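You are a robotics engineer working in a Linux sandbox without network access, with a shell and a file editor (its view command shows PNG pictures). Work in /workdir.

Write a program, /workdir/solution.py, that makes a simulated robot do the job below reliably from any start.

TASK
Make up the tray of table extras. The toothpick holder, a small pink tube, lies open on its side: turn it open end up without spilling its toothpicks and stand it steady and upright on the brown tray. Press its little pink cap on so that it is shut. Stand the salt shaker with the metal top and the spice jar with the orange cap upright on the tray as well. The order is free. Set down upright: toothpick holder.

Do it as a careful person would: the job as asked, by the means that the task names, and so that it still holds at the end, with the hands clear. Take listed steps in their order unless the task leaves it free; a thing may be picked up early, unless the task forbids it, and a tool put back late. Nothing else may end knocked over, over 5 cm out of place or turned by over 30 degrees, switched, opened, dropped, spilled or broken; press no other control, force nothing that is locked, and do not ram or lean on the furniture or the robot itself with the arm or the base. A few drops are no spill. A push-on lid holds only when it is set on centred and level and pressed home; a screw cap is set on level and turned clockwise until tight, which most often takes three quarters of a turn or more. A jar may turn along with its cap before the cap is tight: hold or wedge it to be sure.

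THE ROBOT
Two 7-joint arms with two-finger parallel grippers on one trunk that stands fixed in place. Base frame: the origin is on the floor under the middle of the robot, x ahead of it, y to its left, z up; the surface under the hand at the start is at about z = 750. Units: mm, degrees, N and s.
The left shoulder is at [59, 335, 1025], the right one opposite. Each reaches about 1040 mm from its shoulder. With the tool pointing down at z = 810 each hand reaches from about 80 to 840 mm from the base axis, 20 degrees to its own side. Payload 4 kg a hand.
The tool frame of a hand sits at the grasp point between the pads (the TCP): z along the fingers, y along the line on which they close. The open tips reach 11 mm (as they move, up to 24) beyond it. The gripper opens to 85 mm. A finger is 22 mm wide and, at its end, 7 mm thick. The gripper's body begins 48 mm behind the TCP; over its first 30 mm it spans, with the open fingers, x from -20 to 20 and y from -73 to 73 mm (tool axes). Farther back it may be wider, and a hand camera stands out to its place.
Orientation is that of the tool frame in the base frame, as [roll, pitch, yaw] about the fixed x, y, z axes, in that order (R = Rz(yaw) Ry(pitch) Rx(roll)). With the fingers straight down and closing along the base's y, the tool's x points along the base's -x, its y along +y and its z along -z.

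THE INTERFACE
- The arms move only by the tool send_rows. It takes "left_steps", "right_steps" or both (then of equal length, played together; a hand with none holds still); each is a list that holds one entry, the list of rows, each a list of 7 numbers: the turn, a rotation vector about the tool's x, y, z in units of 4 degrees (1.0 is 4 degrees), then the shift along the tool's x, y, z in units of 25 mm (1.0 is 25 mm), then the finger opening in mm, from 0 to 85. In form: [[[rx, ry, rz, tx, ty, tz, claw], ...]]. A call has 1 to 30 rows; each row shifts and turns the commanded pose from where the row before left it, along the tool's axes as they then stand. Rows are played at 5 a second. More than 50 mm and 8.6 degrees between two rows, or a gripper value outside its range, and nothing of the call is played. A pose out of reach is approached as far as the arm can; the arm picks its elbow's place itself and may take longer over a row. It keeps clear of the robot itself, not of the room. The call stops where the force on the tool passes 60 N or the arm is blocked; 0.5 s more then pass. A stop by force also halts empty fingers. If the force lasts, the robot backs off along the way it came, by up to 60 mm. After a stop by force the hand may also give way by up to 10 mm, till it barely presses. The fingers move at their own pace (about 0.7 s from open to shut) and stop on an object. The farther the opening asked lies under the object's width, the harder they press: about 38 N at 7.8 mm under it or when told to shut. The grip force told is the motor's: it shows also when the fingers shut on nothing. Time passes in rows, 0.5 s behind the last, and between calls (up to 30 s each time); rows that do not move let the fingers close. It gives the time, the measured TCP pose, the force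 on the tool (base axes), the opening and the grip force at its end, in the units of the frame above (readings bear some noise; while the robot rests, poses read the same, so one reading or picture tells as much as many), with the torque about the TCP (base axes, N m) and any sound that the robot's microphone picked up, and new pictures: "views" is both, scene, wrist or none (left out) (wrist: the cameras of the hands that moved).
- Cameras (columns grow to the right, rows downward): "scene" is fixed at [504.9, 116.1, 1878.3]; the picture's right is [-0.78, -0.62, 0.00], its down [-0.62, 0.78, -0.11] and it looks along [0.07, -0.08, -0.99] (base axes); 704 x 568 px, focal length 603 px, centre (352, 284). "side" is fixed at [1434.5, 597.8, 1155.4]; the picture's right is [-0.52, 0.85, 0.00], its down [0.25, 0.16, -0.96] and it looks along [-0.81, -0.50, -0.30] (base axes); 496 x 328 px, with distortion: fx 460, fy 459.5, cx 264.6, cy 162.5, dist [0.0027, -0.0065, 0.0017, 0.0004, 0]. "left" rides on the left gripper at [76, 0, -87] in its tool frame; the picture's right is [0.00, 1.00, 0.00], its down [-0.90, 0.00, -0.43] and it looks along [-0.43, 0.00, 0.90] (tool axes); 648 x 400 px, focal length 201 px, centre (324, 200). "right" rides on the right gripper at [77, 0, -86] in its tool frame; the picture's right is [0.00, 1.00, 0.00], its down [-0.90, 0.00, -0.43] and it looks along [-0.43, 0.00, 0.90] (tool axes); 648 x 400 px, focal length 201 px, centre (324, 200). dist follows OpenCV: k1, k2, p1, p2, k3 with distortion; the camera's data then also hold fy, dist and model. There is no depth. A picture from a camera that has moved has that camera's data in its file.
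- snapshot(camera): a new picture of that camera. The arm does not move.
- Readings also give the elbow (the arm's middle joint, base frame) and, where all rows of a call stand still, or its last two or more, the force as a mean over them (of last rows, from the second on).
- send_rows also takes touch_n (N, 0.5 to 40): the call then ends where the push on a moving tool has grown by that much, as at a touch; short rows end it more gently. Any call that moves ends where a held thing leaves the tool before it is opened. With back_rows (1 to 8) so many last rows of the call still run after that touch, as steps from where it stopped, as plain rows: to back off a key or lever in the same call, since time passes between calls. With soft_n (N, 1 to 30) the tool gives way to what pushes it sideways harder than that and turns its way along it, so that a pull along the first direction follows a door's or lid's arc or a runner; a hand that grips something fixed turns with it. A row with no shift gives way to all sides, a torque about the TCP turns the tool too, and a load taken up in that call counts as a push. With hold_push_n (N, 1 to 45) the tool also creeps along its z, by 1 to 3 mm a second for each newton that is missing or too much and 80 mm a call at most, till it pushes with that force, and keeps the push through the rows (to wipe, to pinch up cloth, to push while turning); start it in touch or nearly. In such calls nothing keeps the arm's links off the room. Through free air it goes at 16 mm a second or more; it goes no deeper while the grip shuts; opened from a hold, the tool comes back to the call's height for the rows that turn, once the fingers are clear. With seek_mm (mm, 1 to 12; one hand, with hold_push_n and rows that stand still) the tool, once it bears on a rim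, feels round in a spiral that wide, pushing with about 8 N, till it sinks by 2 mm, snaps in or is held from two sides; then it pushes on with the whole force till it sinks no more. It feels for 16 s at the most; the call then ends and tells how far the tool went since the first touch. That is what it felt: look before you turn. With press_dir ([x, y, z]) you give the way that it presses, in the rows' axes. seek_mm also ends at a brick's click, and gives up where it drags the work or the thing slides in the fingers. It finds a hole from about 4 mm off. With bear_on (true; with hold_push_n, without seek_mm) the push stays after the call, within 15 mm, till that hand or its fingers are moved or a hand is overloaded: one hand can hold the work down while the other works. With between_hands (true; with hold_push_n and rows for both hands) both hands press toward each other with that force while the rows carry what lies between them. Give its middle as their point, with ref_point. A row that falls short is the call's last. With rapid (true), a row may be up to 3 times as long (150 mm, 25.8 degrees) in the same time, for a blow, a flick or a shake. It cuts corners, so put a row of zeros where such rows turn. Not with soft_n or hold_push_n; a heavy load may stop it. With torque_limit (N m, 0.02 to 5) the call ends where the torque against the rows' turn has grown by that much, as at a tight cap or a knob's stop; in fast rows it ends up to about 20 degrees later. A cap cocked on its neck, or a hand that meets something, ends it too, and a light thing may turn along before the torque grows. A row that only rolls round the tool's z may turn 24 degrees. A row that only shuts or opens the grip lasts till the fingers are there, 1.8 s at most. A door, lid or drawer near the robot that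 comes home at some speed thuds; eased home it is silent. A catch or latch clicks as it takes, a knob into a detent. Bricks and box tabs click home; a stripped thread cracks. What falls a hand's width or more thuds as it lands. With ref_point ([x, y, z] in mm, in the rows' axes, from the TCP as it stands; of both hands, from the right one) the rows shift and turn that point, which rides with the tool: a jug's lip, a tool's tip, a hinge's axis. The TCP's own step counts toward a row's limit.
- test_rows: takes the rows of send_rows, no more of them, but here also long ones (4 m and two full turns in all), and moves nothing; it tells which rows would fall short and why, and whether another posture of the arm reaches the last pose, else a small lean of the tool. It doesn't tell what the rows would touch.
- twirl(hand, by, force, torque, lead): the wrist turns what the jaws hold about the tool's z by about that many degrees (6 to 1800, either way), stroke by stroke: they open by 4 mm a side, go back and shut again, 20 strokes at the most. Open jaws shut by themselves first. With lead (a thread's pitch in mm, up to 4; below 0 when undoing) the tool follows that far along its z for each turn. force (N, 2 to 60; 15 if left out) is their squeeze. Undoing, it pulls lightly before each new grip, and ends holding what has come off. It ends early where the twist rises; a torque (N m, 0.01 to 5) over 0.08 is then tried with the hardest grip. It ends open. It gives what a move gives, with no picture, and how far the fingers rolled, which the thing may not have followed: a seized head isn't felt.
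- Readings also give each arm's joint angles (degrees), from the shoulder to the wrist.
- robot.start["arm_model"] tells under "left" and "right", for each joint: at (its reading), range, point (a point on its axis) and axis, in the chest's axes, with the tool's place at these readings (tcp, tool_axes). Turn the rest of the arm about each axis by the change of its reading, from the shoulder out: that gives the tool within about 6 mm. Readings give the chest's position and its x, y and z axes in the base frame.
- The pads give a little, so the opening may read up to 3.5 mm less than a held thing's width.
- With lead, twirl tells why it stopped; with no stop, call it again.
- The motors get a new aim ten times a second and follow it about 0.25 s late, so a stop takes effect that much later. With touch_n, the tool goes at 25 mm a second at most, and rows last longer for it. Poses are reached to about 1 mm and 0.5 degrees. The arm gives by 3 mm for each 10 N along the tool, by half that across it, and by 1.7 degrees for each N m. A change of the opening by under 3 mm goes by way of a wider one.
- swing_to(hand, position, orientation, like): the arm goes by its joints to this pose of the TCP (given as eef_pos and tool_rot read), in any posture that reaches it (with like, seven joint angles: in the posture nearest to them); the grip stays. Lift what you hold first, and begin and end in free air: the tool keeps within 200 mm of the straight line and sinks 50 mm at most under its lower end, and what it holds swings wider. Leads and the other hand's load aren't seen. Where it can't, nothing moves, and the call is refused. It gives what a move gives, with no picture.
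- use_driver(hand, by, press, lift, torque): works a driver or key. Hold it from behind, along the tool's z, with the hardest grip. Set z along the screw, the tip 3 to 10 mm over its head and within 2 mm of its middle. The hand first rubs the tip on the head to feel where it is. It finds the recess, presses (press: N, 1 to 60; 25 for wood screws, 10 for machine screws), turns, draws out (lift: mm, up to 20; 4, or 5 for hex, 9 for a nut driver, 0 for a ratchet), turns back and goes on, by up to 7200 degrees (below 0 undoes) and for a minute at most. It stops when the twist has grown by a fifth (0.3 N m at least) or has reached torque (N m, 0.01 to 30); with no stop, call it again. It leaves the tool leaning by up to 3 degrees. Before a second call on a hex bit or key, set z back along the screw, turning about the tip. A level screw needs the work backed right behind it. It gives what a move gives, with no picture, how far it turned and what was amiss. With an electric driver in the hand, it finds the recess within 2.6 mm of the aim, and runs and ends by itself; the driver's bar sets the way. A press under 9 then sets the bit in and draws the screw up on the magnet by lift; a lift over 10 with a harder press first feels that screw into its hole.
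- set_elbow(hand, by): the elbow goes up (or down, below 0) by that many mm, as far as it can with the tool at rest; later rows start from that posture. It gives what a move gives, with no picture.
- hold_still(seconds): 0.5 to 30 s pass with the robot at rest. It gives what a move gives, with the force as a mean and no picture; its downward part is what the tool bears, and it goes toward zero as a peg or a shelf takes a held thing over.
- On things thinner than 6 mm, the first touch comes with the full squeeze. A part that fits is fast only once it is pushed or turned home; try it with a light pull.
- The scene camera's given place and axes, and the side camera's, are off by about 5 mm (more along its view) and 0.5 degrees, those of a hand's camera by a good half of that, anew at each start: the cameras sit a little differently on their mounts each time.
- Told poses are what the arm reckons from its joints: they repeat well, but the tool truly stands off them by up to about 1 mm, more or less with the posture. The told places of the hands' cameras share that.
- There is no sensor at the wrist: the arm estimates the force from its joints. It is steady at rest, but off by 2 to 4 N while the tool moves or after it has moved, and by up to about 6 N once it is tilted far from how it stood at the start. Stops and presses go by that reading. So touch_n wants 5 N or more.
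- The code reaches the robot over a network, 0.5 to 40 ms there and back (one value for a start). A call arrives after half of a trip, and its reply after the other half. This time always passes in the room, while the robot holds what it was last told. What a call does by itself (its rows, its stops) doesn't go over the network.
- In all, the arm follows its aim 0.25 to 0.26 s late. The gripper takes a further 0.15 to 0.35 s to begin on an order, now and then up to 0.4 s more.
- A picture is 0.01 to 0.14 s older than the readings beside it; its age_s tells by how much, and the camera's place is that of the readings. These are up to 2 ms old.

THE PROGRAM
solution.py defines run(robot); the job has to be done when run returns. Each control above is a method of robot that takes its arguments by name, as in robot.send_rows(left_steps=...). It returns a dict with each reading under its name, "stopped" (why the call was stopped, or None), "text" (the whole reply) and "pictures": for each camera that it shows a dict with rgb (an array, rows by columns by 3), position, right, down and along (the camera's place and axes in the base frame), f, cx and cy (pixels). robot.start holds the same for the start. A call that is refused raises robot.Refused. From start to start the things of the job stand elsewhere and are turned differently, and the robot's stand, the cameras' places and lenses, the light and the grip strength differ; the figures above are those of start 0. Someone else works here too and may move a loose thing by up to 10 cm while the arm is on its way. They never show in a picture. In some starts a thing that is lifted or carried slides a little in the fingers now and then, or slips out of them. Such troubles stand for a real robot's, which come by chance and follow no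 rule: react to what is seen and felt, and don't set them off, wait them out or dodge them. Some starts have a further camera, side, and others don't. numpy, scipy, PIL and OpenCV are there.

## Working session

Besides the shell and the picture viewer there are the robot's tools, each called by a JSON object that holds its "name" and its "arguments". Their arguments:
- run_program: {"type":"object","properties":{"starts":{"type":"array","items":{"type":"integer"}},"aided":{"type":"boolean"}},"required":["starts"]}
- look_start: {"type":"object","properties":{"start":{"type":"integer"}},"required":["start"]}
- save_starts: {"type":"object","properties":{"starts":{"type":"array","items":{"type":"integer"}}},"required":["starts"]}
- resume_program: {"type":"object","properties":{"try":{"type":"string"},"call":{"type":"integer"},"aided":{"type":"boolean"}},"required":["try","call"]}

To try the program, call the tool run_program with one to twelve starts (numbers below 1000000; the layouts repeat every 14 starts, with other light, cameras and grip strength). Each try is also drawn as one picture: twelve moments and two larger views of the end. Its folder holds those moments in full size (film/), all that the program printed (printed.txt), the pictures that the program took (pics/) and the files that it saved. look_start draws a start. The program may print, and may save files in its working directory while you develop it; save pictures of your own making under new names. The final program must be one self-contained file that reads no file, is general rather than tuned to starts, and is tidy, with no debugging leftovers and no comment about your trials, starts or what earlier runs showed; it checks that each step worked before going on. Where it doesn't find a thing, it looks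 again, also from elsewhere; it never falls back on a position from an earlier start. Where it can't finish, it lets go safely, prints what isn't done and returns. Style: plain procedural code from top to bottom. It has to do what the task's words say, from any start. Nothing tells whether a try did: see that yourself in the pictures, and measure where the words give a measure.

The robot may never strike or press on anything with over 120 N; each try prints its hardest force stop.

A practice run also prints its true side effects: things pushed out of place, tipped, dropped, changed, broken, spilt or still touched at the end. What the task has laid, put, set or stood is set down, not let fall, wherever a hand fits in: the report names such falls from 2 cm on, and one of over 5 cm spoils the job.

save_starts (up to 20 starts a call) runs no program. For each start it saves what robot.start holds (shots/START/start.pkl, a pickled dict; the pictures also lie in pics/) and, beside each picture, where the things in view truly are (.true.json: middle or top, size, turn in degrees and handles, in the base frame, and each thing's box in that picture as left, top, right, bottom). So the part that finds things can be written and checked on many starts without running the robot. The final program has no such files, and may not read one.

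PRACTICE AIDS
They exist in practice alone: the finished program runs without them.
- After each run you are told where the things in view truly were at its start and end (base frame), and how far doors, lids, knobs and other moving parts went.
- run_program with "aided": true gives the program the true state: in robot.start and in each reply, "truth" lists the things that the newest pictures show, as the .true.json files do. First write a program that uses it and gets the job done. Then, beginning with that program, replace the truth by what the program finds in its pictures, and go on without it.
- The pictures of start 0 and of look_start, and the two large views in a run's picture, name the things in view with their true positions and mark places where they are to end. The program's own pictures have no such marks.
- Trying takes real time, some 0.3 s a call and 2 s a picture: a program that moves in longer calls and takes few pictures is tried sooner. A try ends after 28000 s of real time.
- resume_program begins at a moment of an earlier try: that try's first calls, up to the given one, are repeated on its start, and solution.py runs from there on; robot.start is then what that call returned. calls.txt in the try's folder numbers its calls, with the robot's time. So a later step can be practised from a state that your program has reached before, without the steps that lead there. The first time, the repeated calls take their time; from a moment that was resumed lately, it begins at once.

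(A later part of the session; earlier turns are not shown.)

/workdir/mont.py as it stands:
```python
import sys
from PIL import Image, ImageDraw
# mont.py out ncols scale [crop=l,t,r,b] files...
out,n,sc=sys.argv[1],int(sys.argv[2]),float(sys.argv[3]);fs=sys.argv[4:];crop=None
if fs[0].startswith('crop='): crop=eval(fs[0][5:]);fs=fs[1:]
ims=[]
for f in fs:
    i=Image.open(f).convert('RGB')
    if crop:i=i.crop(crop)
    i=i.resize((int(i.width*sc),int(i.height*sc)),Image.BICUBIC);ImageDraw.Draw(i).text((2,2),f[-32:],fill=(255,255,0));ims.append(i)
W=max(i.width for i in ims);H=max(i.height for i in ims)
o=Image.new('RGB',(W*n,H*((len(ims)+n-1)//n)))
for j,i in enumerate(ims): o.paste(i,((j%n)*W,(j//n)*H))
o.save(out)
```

View /workdir/v/m4.png

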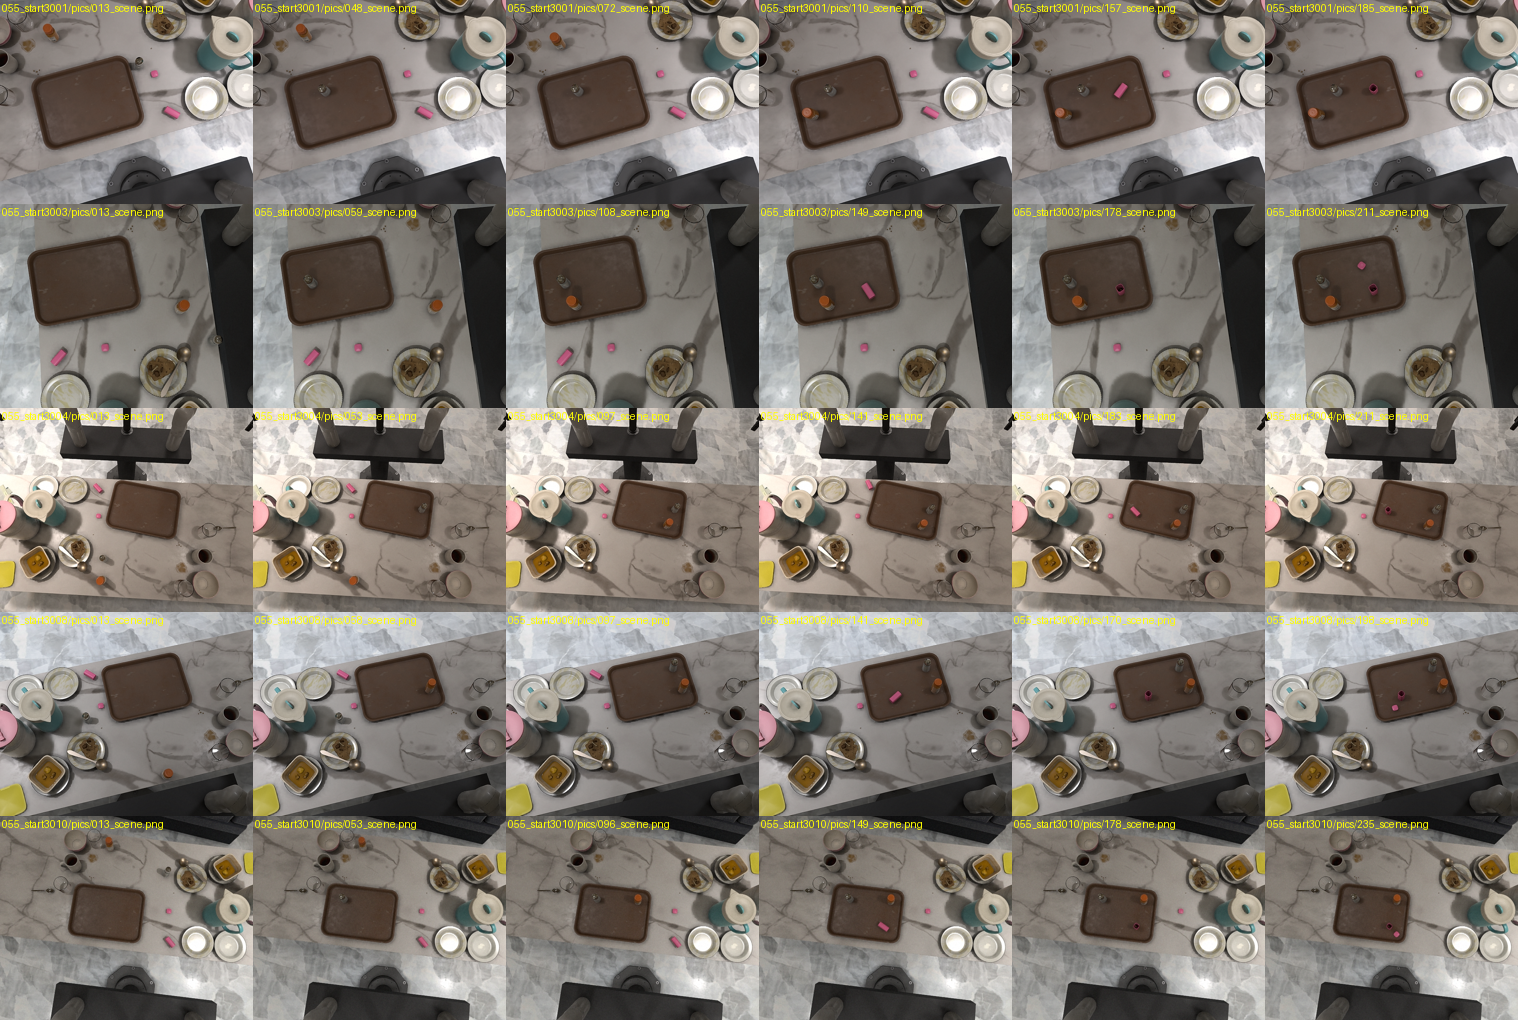

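View /workdir/v/m5.png

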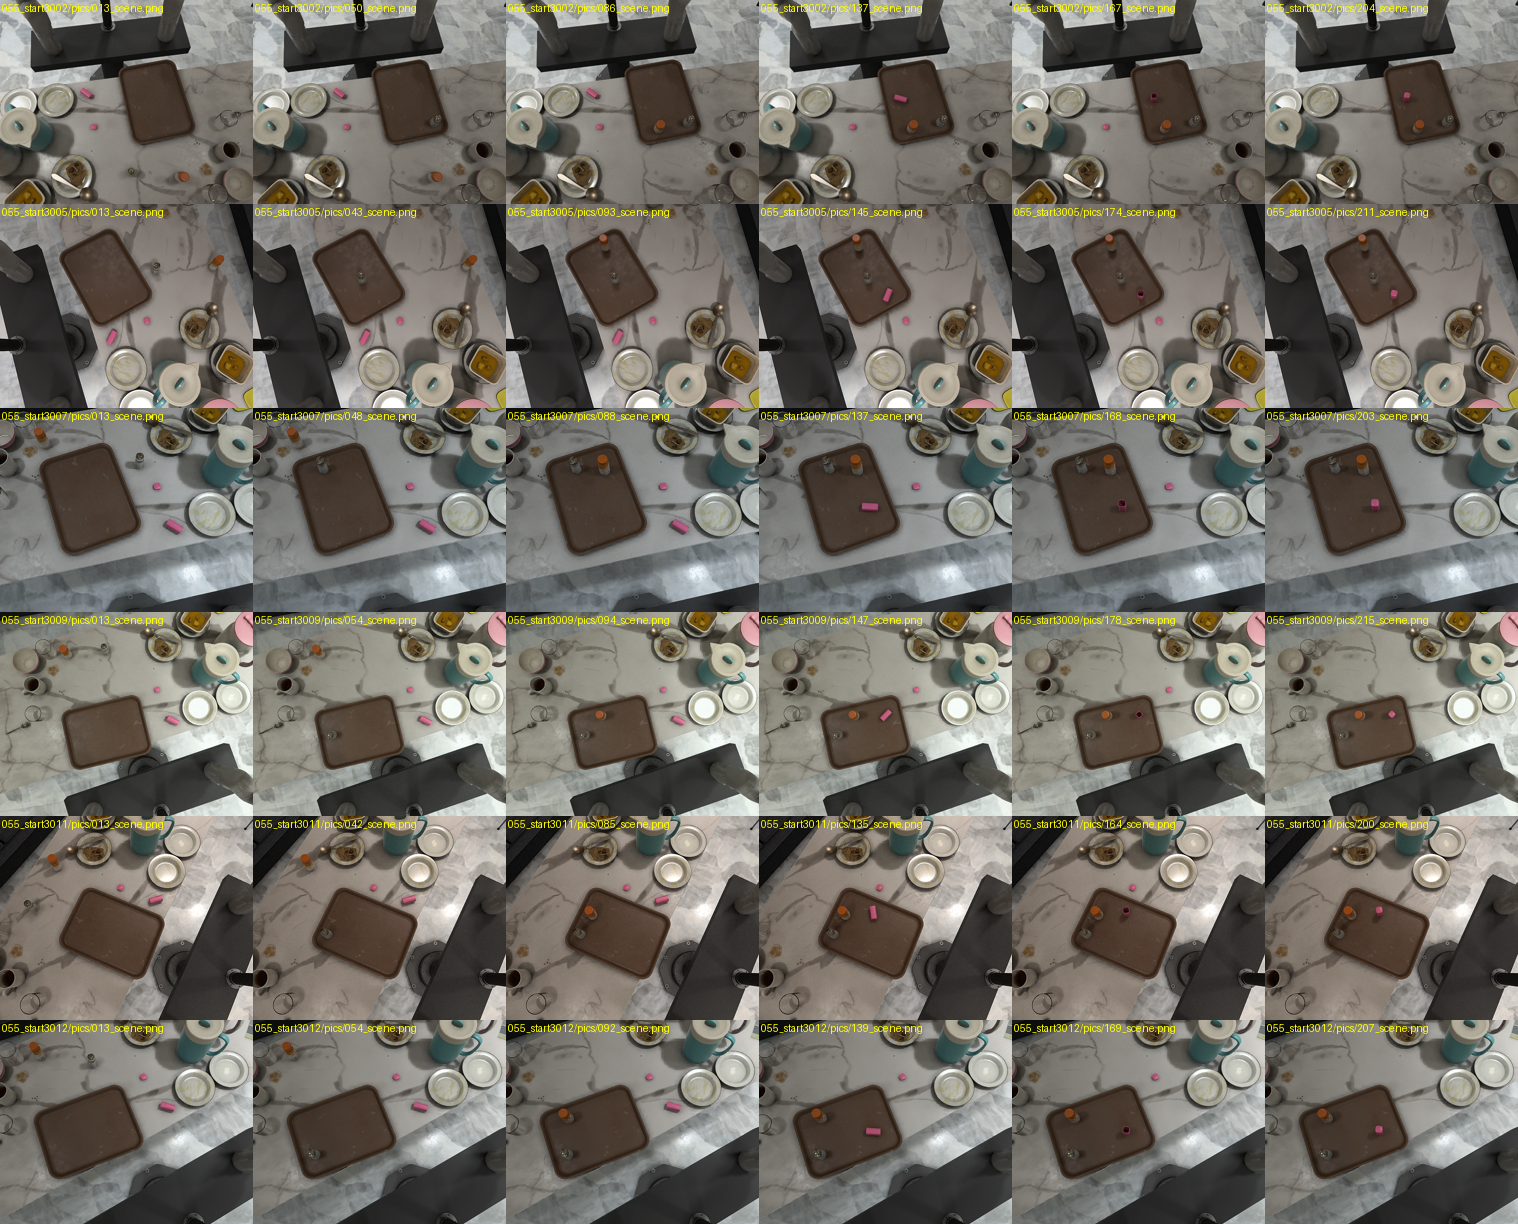

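```bash
cd /workdir; sel(){ for f in runs/055_start$1/pics/*.png; do n=$((10#$(basename $f | cut -c1-3))); if [ $n -gt $2 ] && [ $n -le $3 ]; then echo $f; fi; done; }; rm -f v/m6.png v/m7.png; python mont.py v/m6.png 5 0.46 $(sel 3003 178 211) $(sel 3008 170 196) $(sel 3010 178 235);  python mont.py v/m7.png 5 0.46 $(sel 3001 48 72) $(sel 3004 93 141) $(sel 3006 13 53) $(sel 3006 97 129); sed -n 985,1070p solution.py; sed -n 1177,1246p solution.py
```

```text
def is_free(point):
    """Whether a thing may be set down here: off the tray's rim, and clear of the other things and the clutter."""
    clutter = sample(job["scene"], job["clutter"], np.array([[[*point[:2], TABLE]]]))[0]
    return abs(inside_tray(point) - 10) > 40 and clutter.item() < 0.1


def orange_width(hand):
    """How many pixels wide the orange cap of the jar between the fingers shows."""
    picture = look(hand)
    column, row = project(picture, reading(hand, "eef_pos")).astype(int)
    between = cv2.GaussianBlur(picture["image"], (0, 0), 1.5)[row - 70:row + 100, column - 70:column + 70]
    _, saturation, value = cv2.split(cv2.cvtColor(between, cv2.COLOR_RGB2HSV))
    return np.sum(np.sum((saturation > 0.62) & (value > 0.06), 0) > 15)


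def carry_along(name, hand, poses):
    """Take the held thing through the poses in short stages; true if it arrives.

    A change in the fingers' opening tells that it is sliding out, and so does, for the straight-sided spice jar, a
    cap that shows smaller before the tray's rim.  It is then taken no further than to a free place.
    """
    width, sliding = reading(hand, "width"), False
    shown = orange_width(hand) if name == SPICE and not job["things"][name]["lying"] else 0
    for pose in np.concatenate(list(stretches(np.array(poses)[None])), 1)[0]:
        if not (move(hand, changed(pose, up=30 * sliding), step=18) and holds(hand)):
            return False
        if (sliding or abs(reading(hand, "width") - width) > 1.2
                or shown and -80 < inside_tray(pose) < 30 and orange_width(hand) < 0.9 * shown):
            if is_free(pose):
                return False
            sliding = True
            move(hand, changed(pose, up=30))
    return holds(hand)


def lower(hand, pose):
    """Let the held thing down till it rests, which it should at this pose; true if it does."""
    if pose_of(hand)[2] > pose[2] + 40:
        move(hand, changed(pose, up=30), touch_n=8)
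    for _ in range(4):
        height = pose_of(hand)[2]
        if move(hand, changed(pose, up=-8), step=1.5, touch_n=6):
            return False
        if pose_of(hand)[2] < pose[2] + 3 or pose_of(hand)[2] > height - 2:
            break
    return True


def let_go(name, hand):
    """Open the fingers and draw the hand back and up."""
    set_fingers(hand, OPENING[name])
    job["handled"][name] = pose_of(hand)[:2]
    back = changed(pose_of(hand), back=50)
    move(hand, back, at_height(back, max(HOVER, back[2])))


def relocate(name, paths, costs, spots, headings, lying):
    """Take a thing along the best of these paths, to rest at its spot and heading; false if none can be begun."""
    begun = begin_best(paths, costs, name)
    if begun is None:
        return False
    hand, index = begun
    path = paths[index]
    if not pick_up(name, hand, path):
        return True
    arrived = carry_along(name, hand, [*path[1:4], at_height(path[5], path[4, 2]) if lying else path[4]])
    if holds(hand):
        lower(hand, path[5] if arrived else at_height(pose_of(hand), path[5, 2]))
    arrived = arrived and holds(hand)
    let_go(name, hand)
    if arrived:
        job["things"][name].update(at=spots[index], heading=headings[index], lying=lying)
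        picture = look(hand)
        if name != SALT or shakers(picture, job["things"][name]):  # From the side the shaker is hard to make out.
            sight(name, picture)
    else:
        del job["things"][name]
        job["cap fell"] |= name == CAP
    if name == CAP and lying:
        job["misses"] = 0
    return True


# ---------------------------------------------------------------- the steps of the job

def carry(name, spots, turns, costs):
def snapped():
    return job["heard"][-1:] == ["snap"]


def press_with_fingertips(hand):
    """Let go of the cap that sits in the holder's mouth and press on its top; if it does not snap, grip it again."""
    seated, above = pose_of(hand), changed(pose_of(hand), up=16)
    set_fingers(hand, OPENING[CAP])
    for force in (14, 24):
        if move(hand, above) and not snapped():
            set_fingers(hand, 0.0)
            move(hand, changed(seated, up=-13), step=1.0, touch_n=force)
    if move(hand, above) and not snapped():
        set_fingers(hand, OPENING[CAP])
        move(hand, changed(seated, up=2), step=3, touch_n=8)
        set_fingers(hand, 0.0)


def press_cap(hand, path):
    """Carry the gripped cap to the holder, set it on and press till it snaps home; true if it did."""
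    job["heard"] = []
    grip_height = pose_of(hand)[2] - ground_at(pose_of(hand))
    gripped = cap_in_hand(hand, look(hand), grip_height)
    home = TRAY_FLOOR + CAP_SEAT + grip_height
    beside, clear = path[4], at_height(path[4], home + 16)
    if not carry_along(CAP, hand, path[1:5]):
        return False
    for _ in range(3):
        aim = aim_cap(hand, beside, grip_height, gripped)
        if aim is None:
            return False
        aim[:2] += 1.8 * (job["misses"] > 0) * toward(137 * job["misses"])
        if move(hand, clear, at_height(aim, clear[2]), step=12) and move(hand, at_height(aim, home + 10)):
            move(hand, at_height(aim, home - 19), step=1.0, touch_n=16)
            if holds(hand) and not snapped() and pose_of(hand)[2] < home + 1.5:
                press_with_fingertips(hand)
            if snapped():
                return True
            job["misses"] += holds(hand)
        move(hand, at_height(pose_of(hand), clear[2]), clear, beside, step=12)
    return False


def put_cap_on():
    """Fetch the cap and press it on; false if no hand can bring it over in one go."""
    cap, holder, count = job["things"][CAP], job["things"][HOLDER], 1500
    yaw = cap["heading"] + random.choice([0, 90, 180, 270], count)
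    turns = wrap(holder["heading"] - cap["heading"], 90) + random.choice([-180, -90, 0, 90, 180], count)
    beside = holder["at"] - 58 * toward(yaw + turns)
    paths, costs = carrying_paths(CAP, beside, yaw, np.zeros(count), turns)
    rests = paths[:, 5].copy()
    paths[:, 5] = paths[:, 6] = changed(rests, up=CAP_SEAT + 25)
    paths[:, 6:, :2] = holder["at"]
    usable = (inside_tray(beside) > 42) & (paths[:, 4, 2] < TRAY_RIM + 60)
    begun = begin_best(paths, np.where(usable, costs, np.inf), CAP)
    if begun is None:
        return False
    hand, path = begun[0], paths[begun[1]]
    if pick_up(CAP, hand, path):
        if not press_cap(hand, path):
            if holds(hand) and move(hand, path[4]):
                lower(hand, rests[begun[1]])
            job["cap fell"] |= not holds(hand)
        let_go(CAP, hand)
        del job["things"][CAP]
        job["shut"] = snapped()
    return True


def seat_loose_cap():
```

View /workdir/v/m6.png

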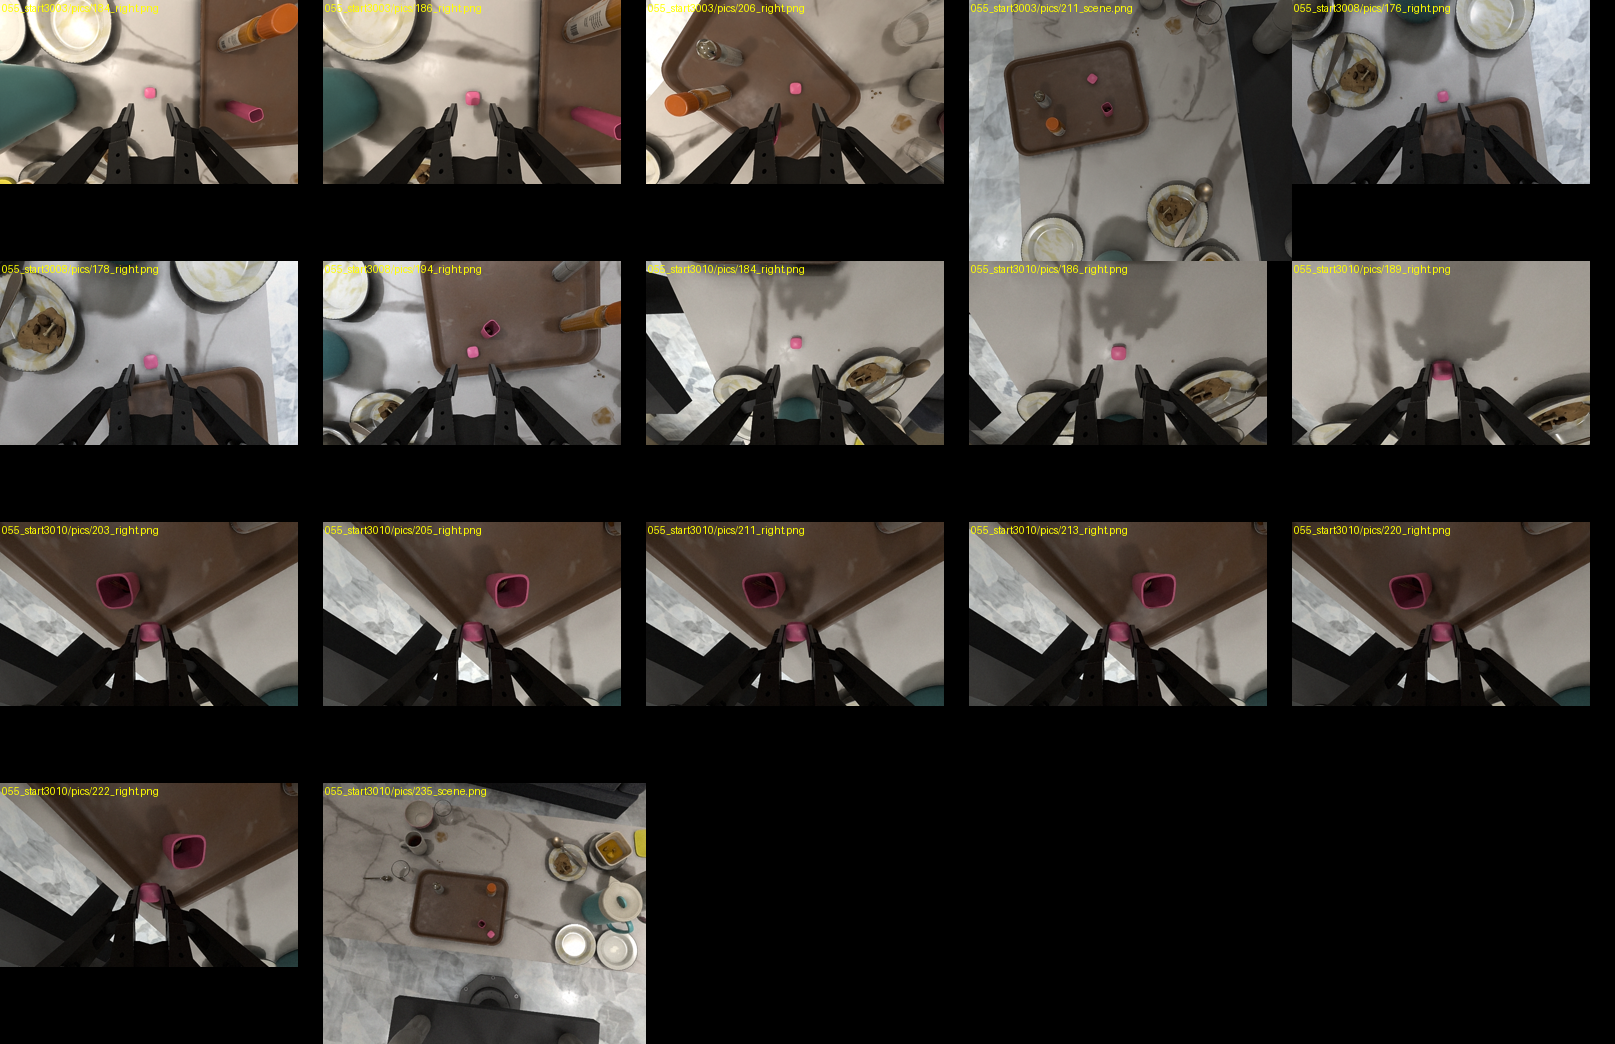

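View /workdir/v/m7.png

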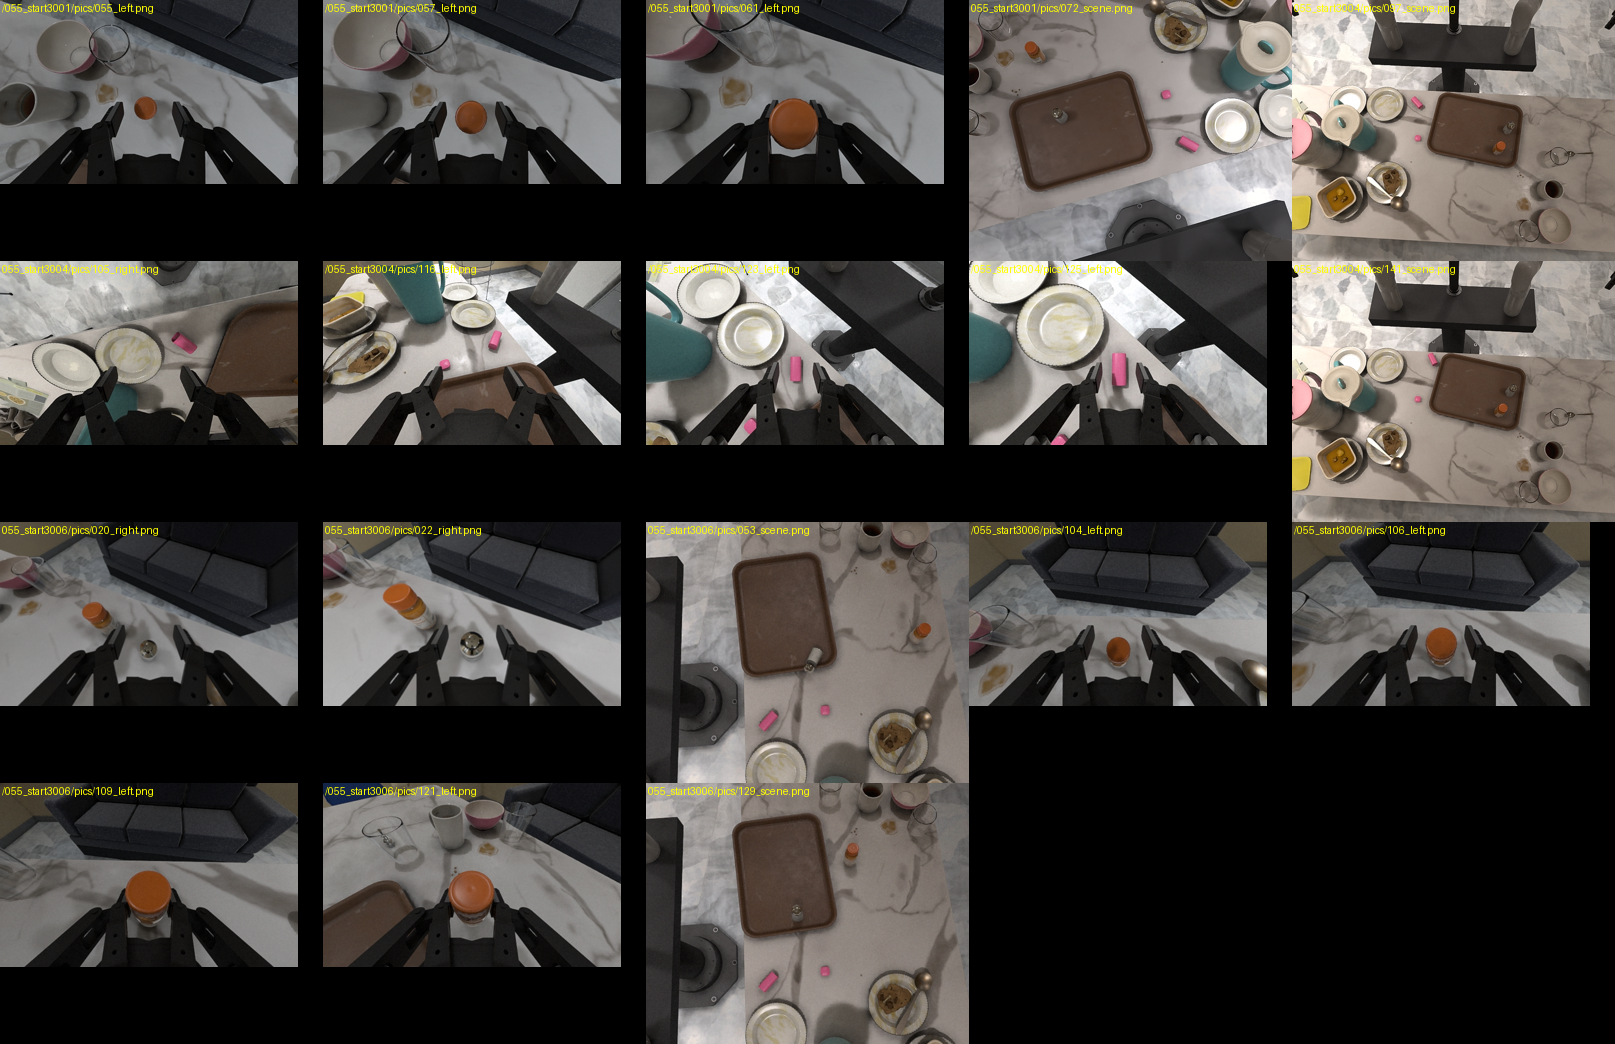

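```bash
cd /workdir; cmp solution.py runs/055_start3012/solution.py && echo "identical to the tested file"; grep -nE "open\(|truth|pickle|imwrite|\.save\(|log\(|debug|TODO|trial" solution.py; grep -n "print(" solution.py; python -m py_compile solution.py && echo ok; wc -l solution.py
```

```text
identical to the tested file
296:    shade = np.log(view.mean(-1) + 0.05)
298:    return grid, in_view, shade, slope, -np.diff(np.log(view + 0.05))
327:             - 0.3 * np.maximum(np.abs(mean_over(shade, middle) - np.log(0.28)) - 0.3, 0))
343:    flaws = 2 * size_of(slope) + np.abs(tints).sum(-1) + np.maximum(np.log(0.33) - shade, 0)
344:    black = mean_over(np.float32(shade < np.log(0.15)), disc(40 / step))
422:    shade = np.log(image.mean(-1) + 0.05)
781:    shade = np.log(cv2.GaussianBlur(picture["image"].mean(-1), (0, 0), 0.7) + 0.03)
1349:            print(f"Not done: the {name} is not {'pressed on' if name == CAP else 'upright on the tray'}.")
ok
1349 solution.py
```

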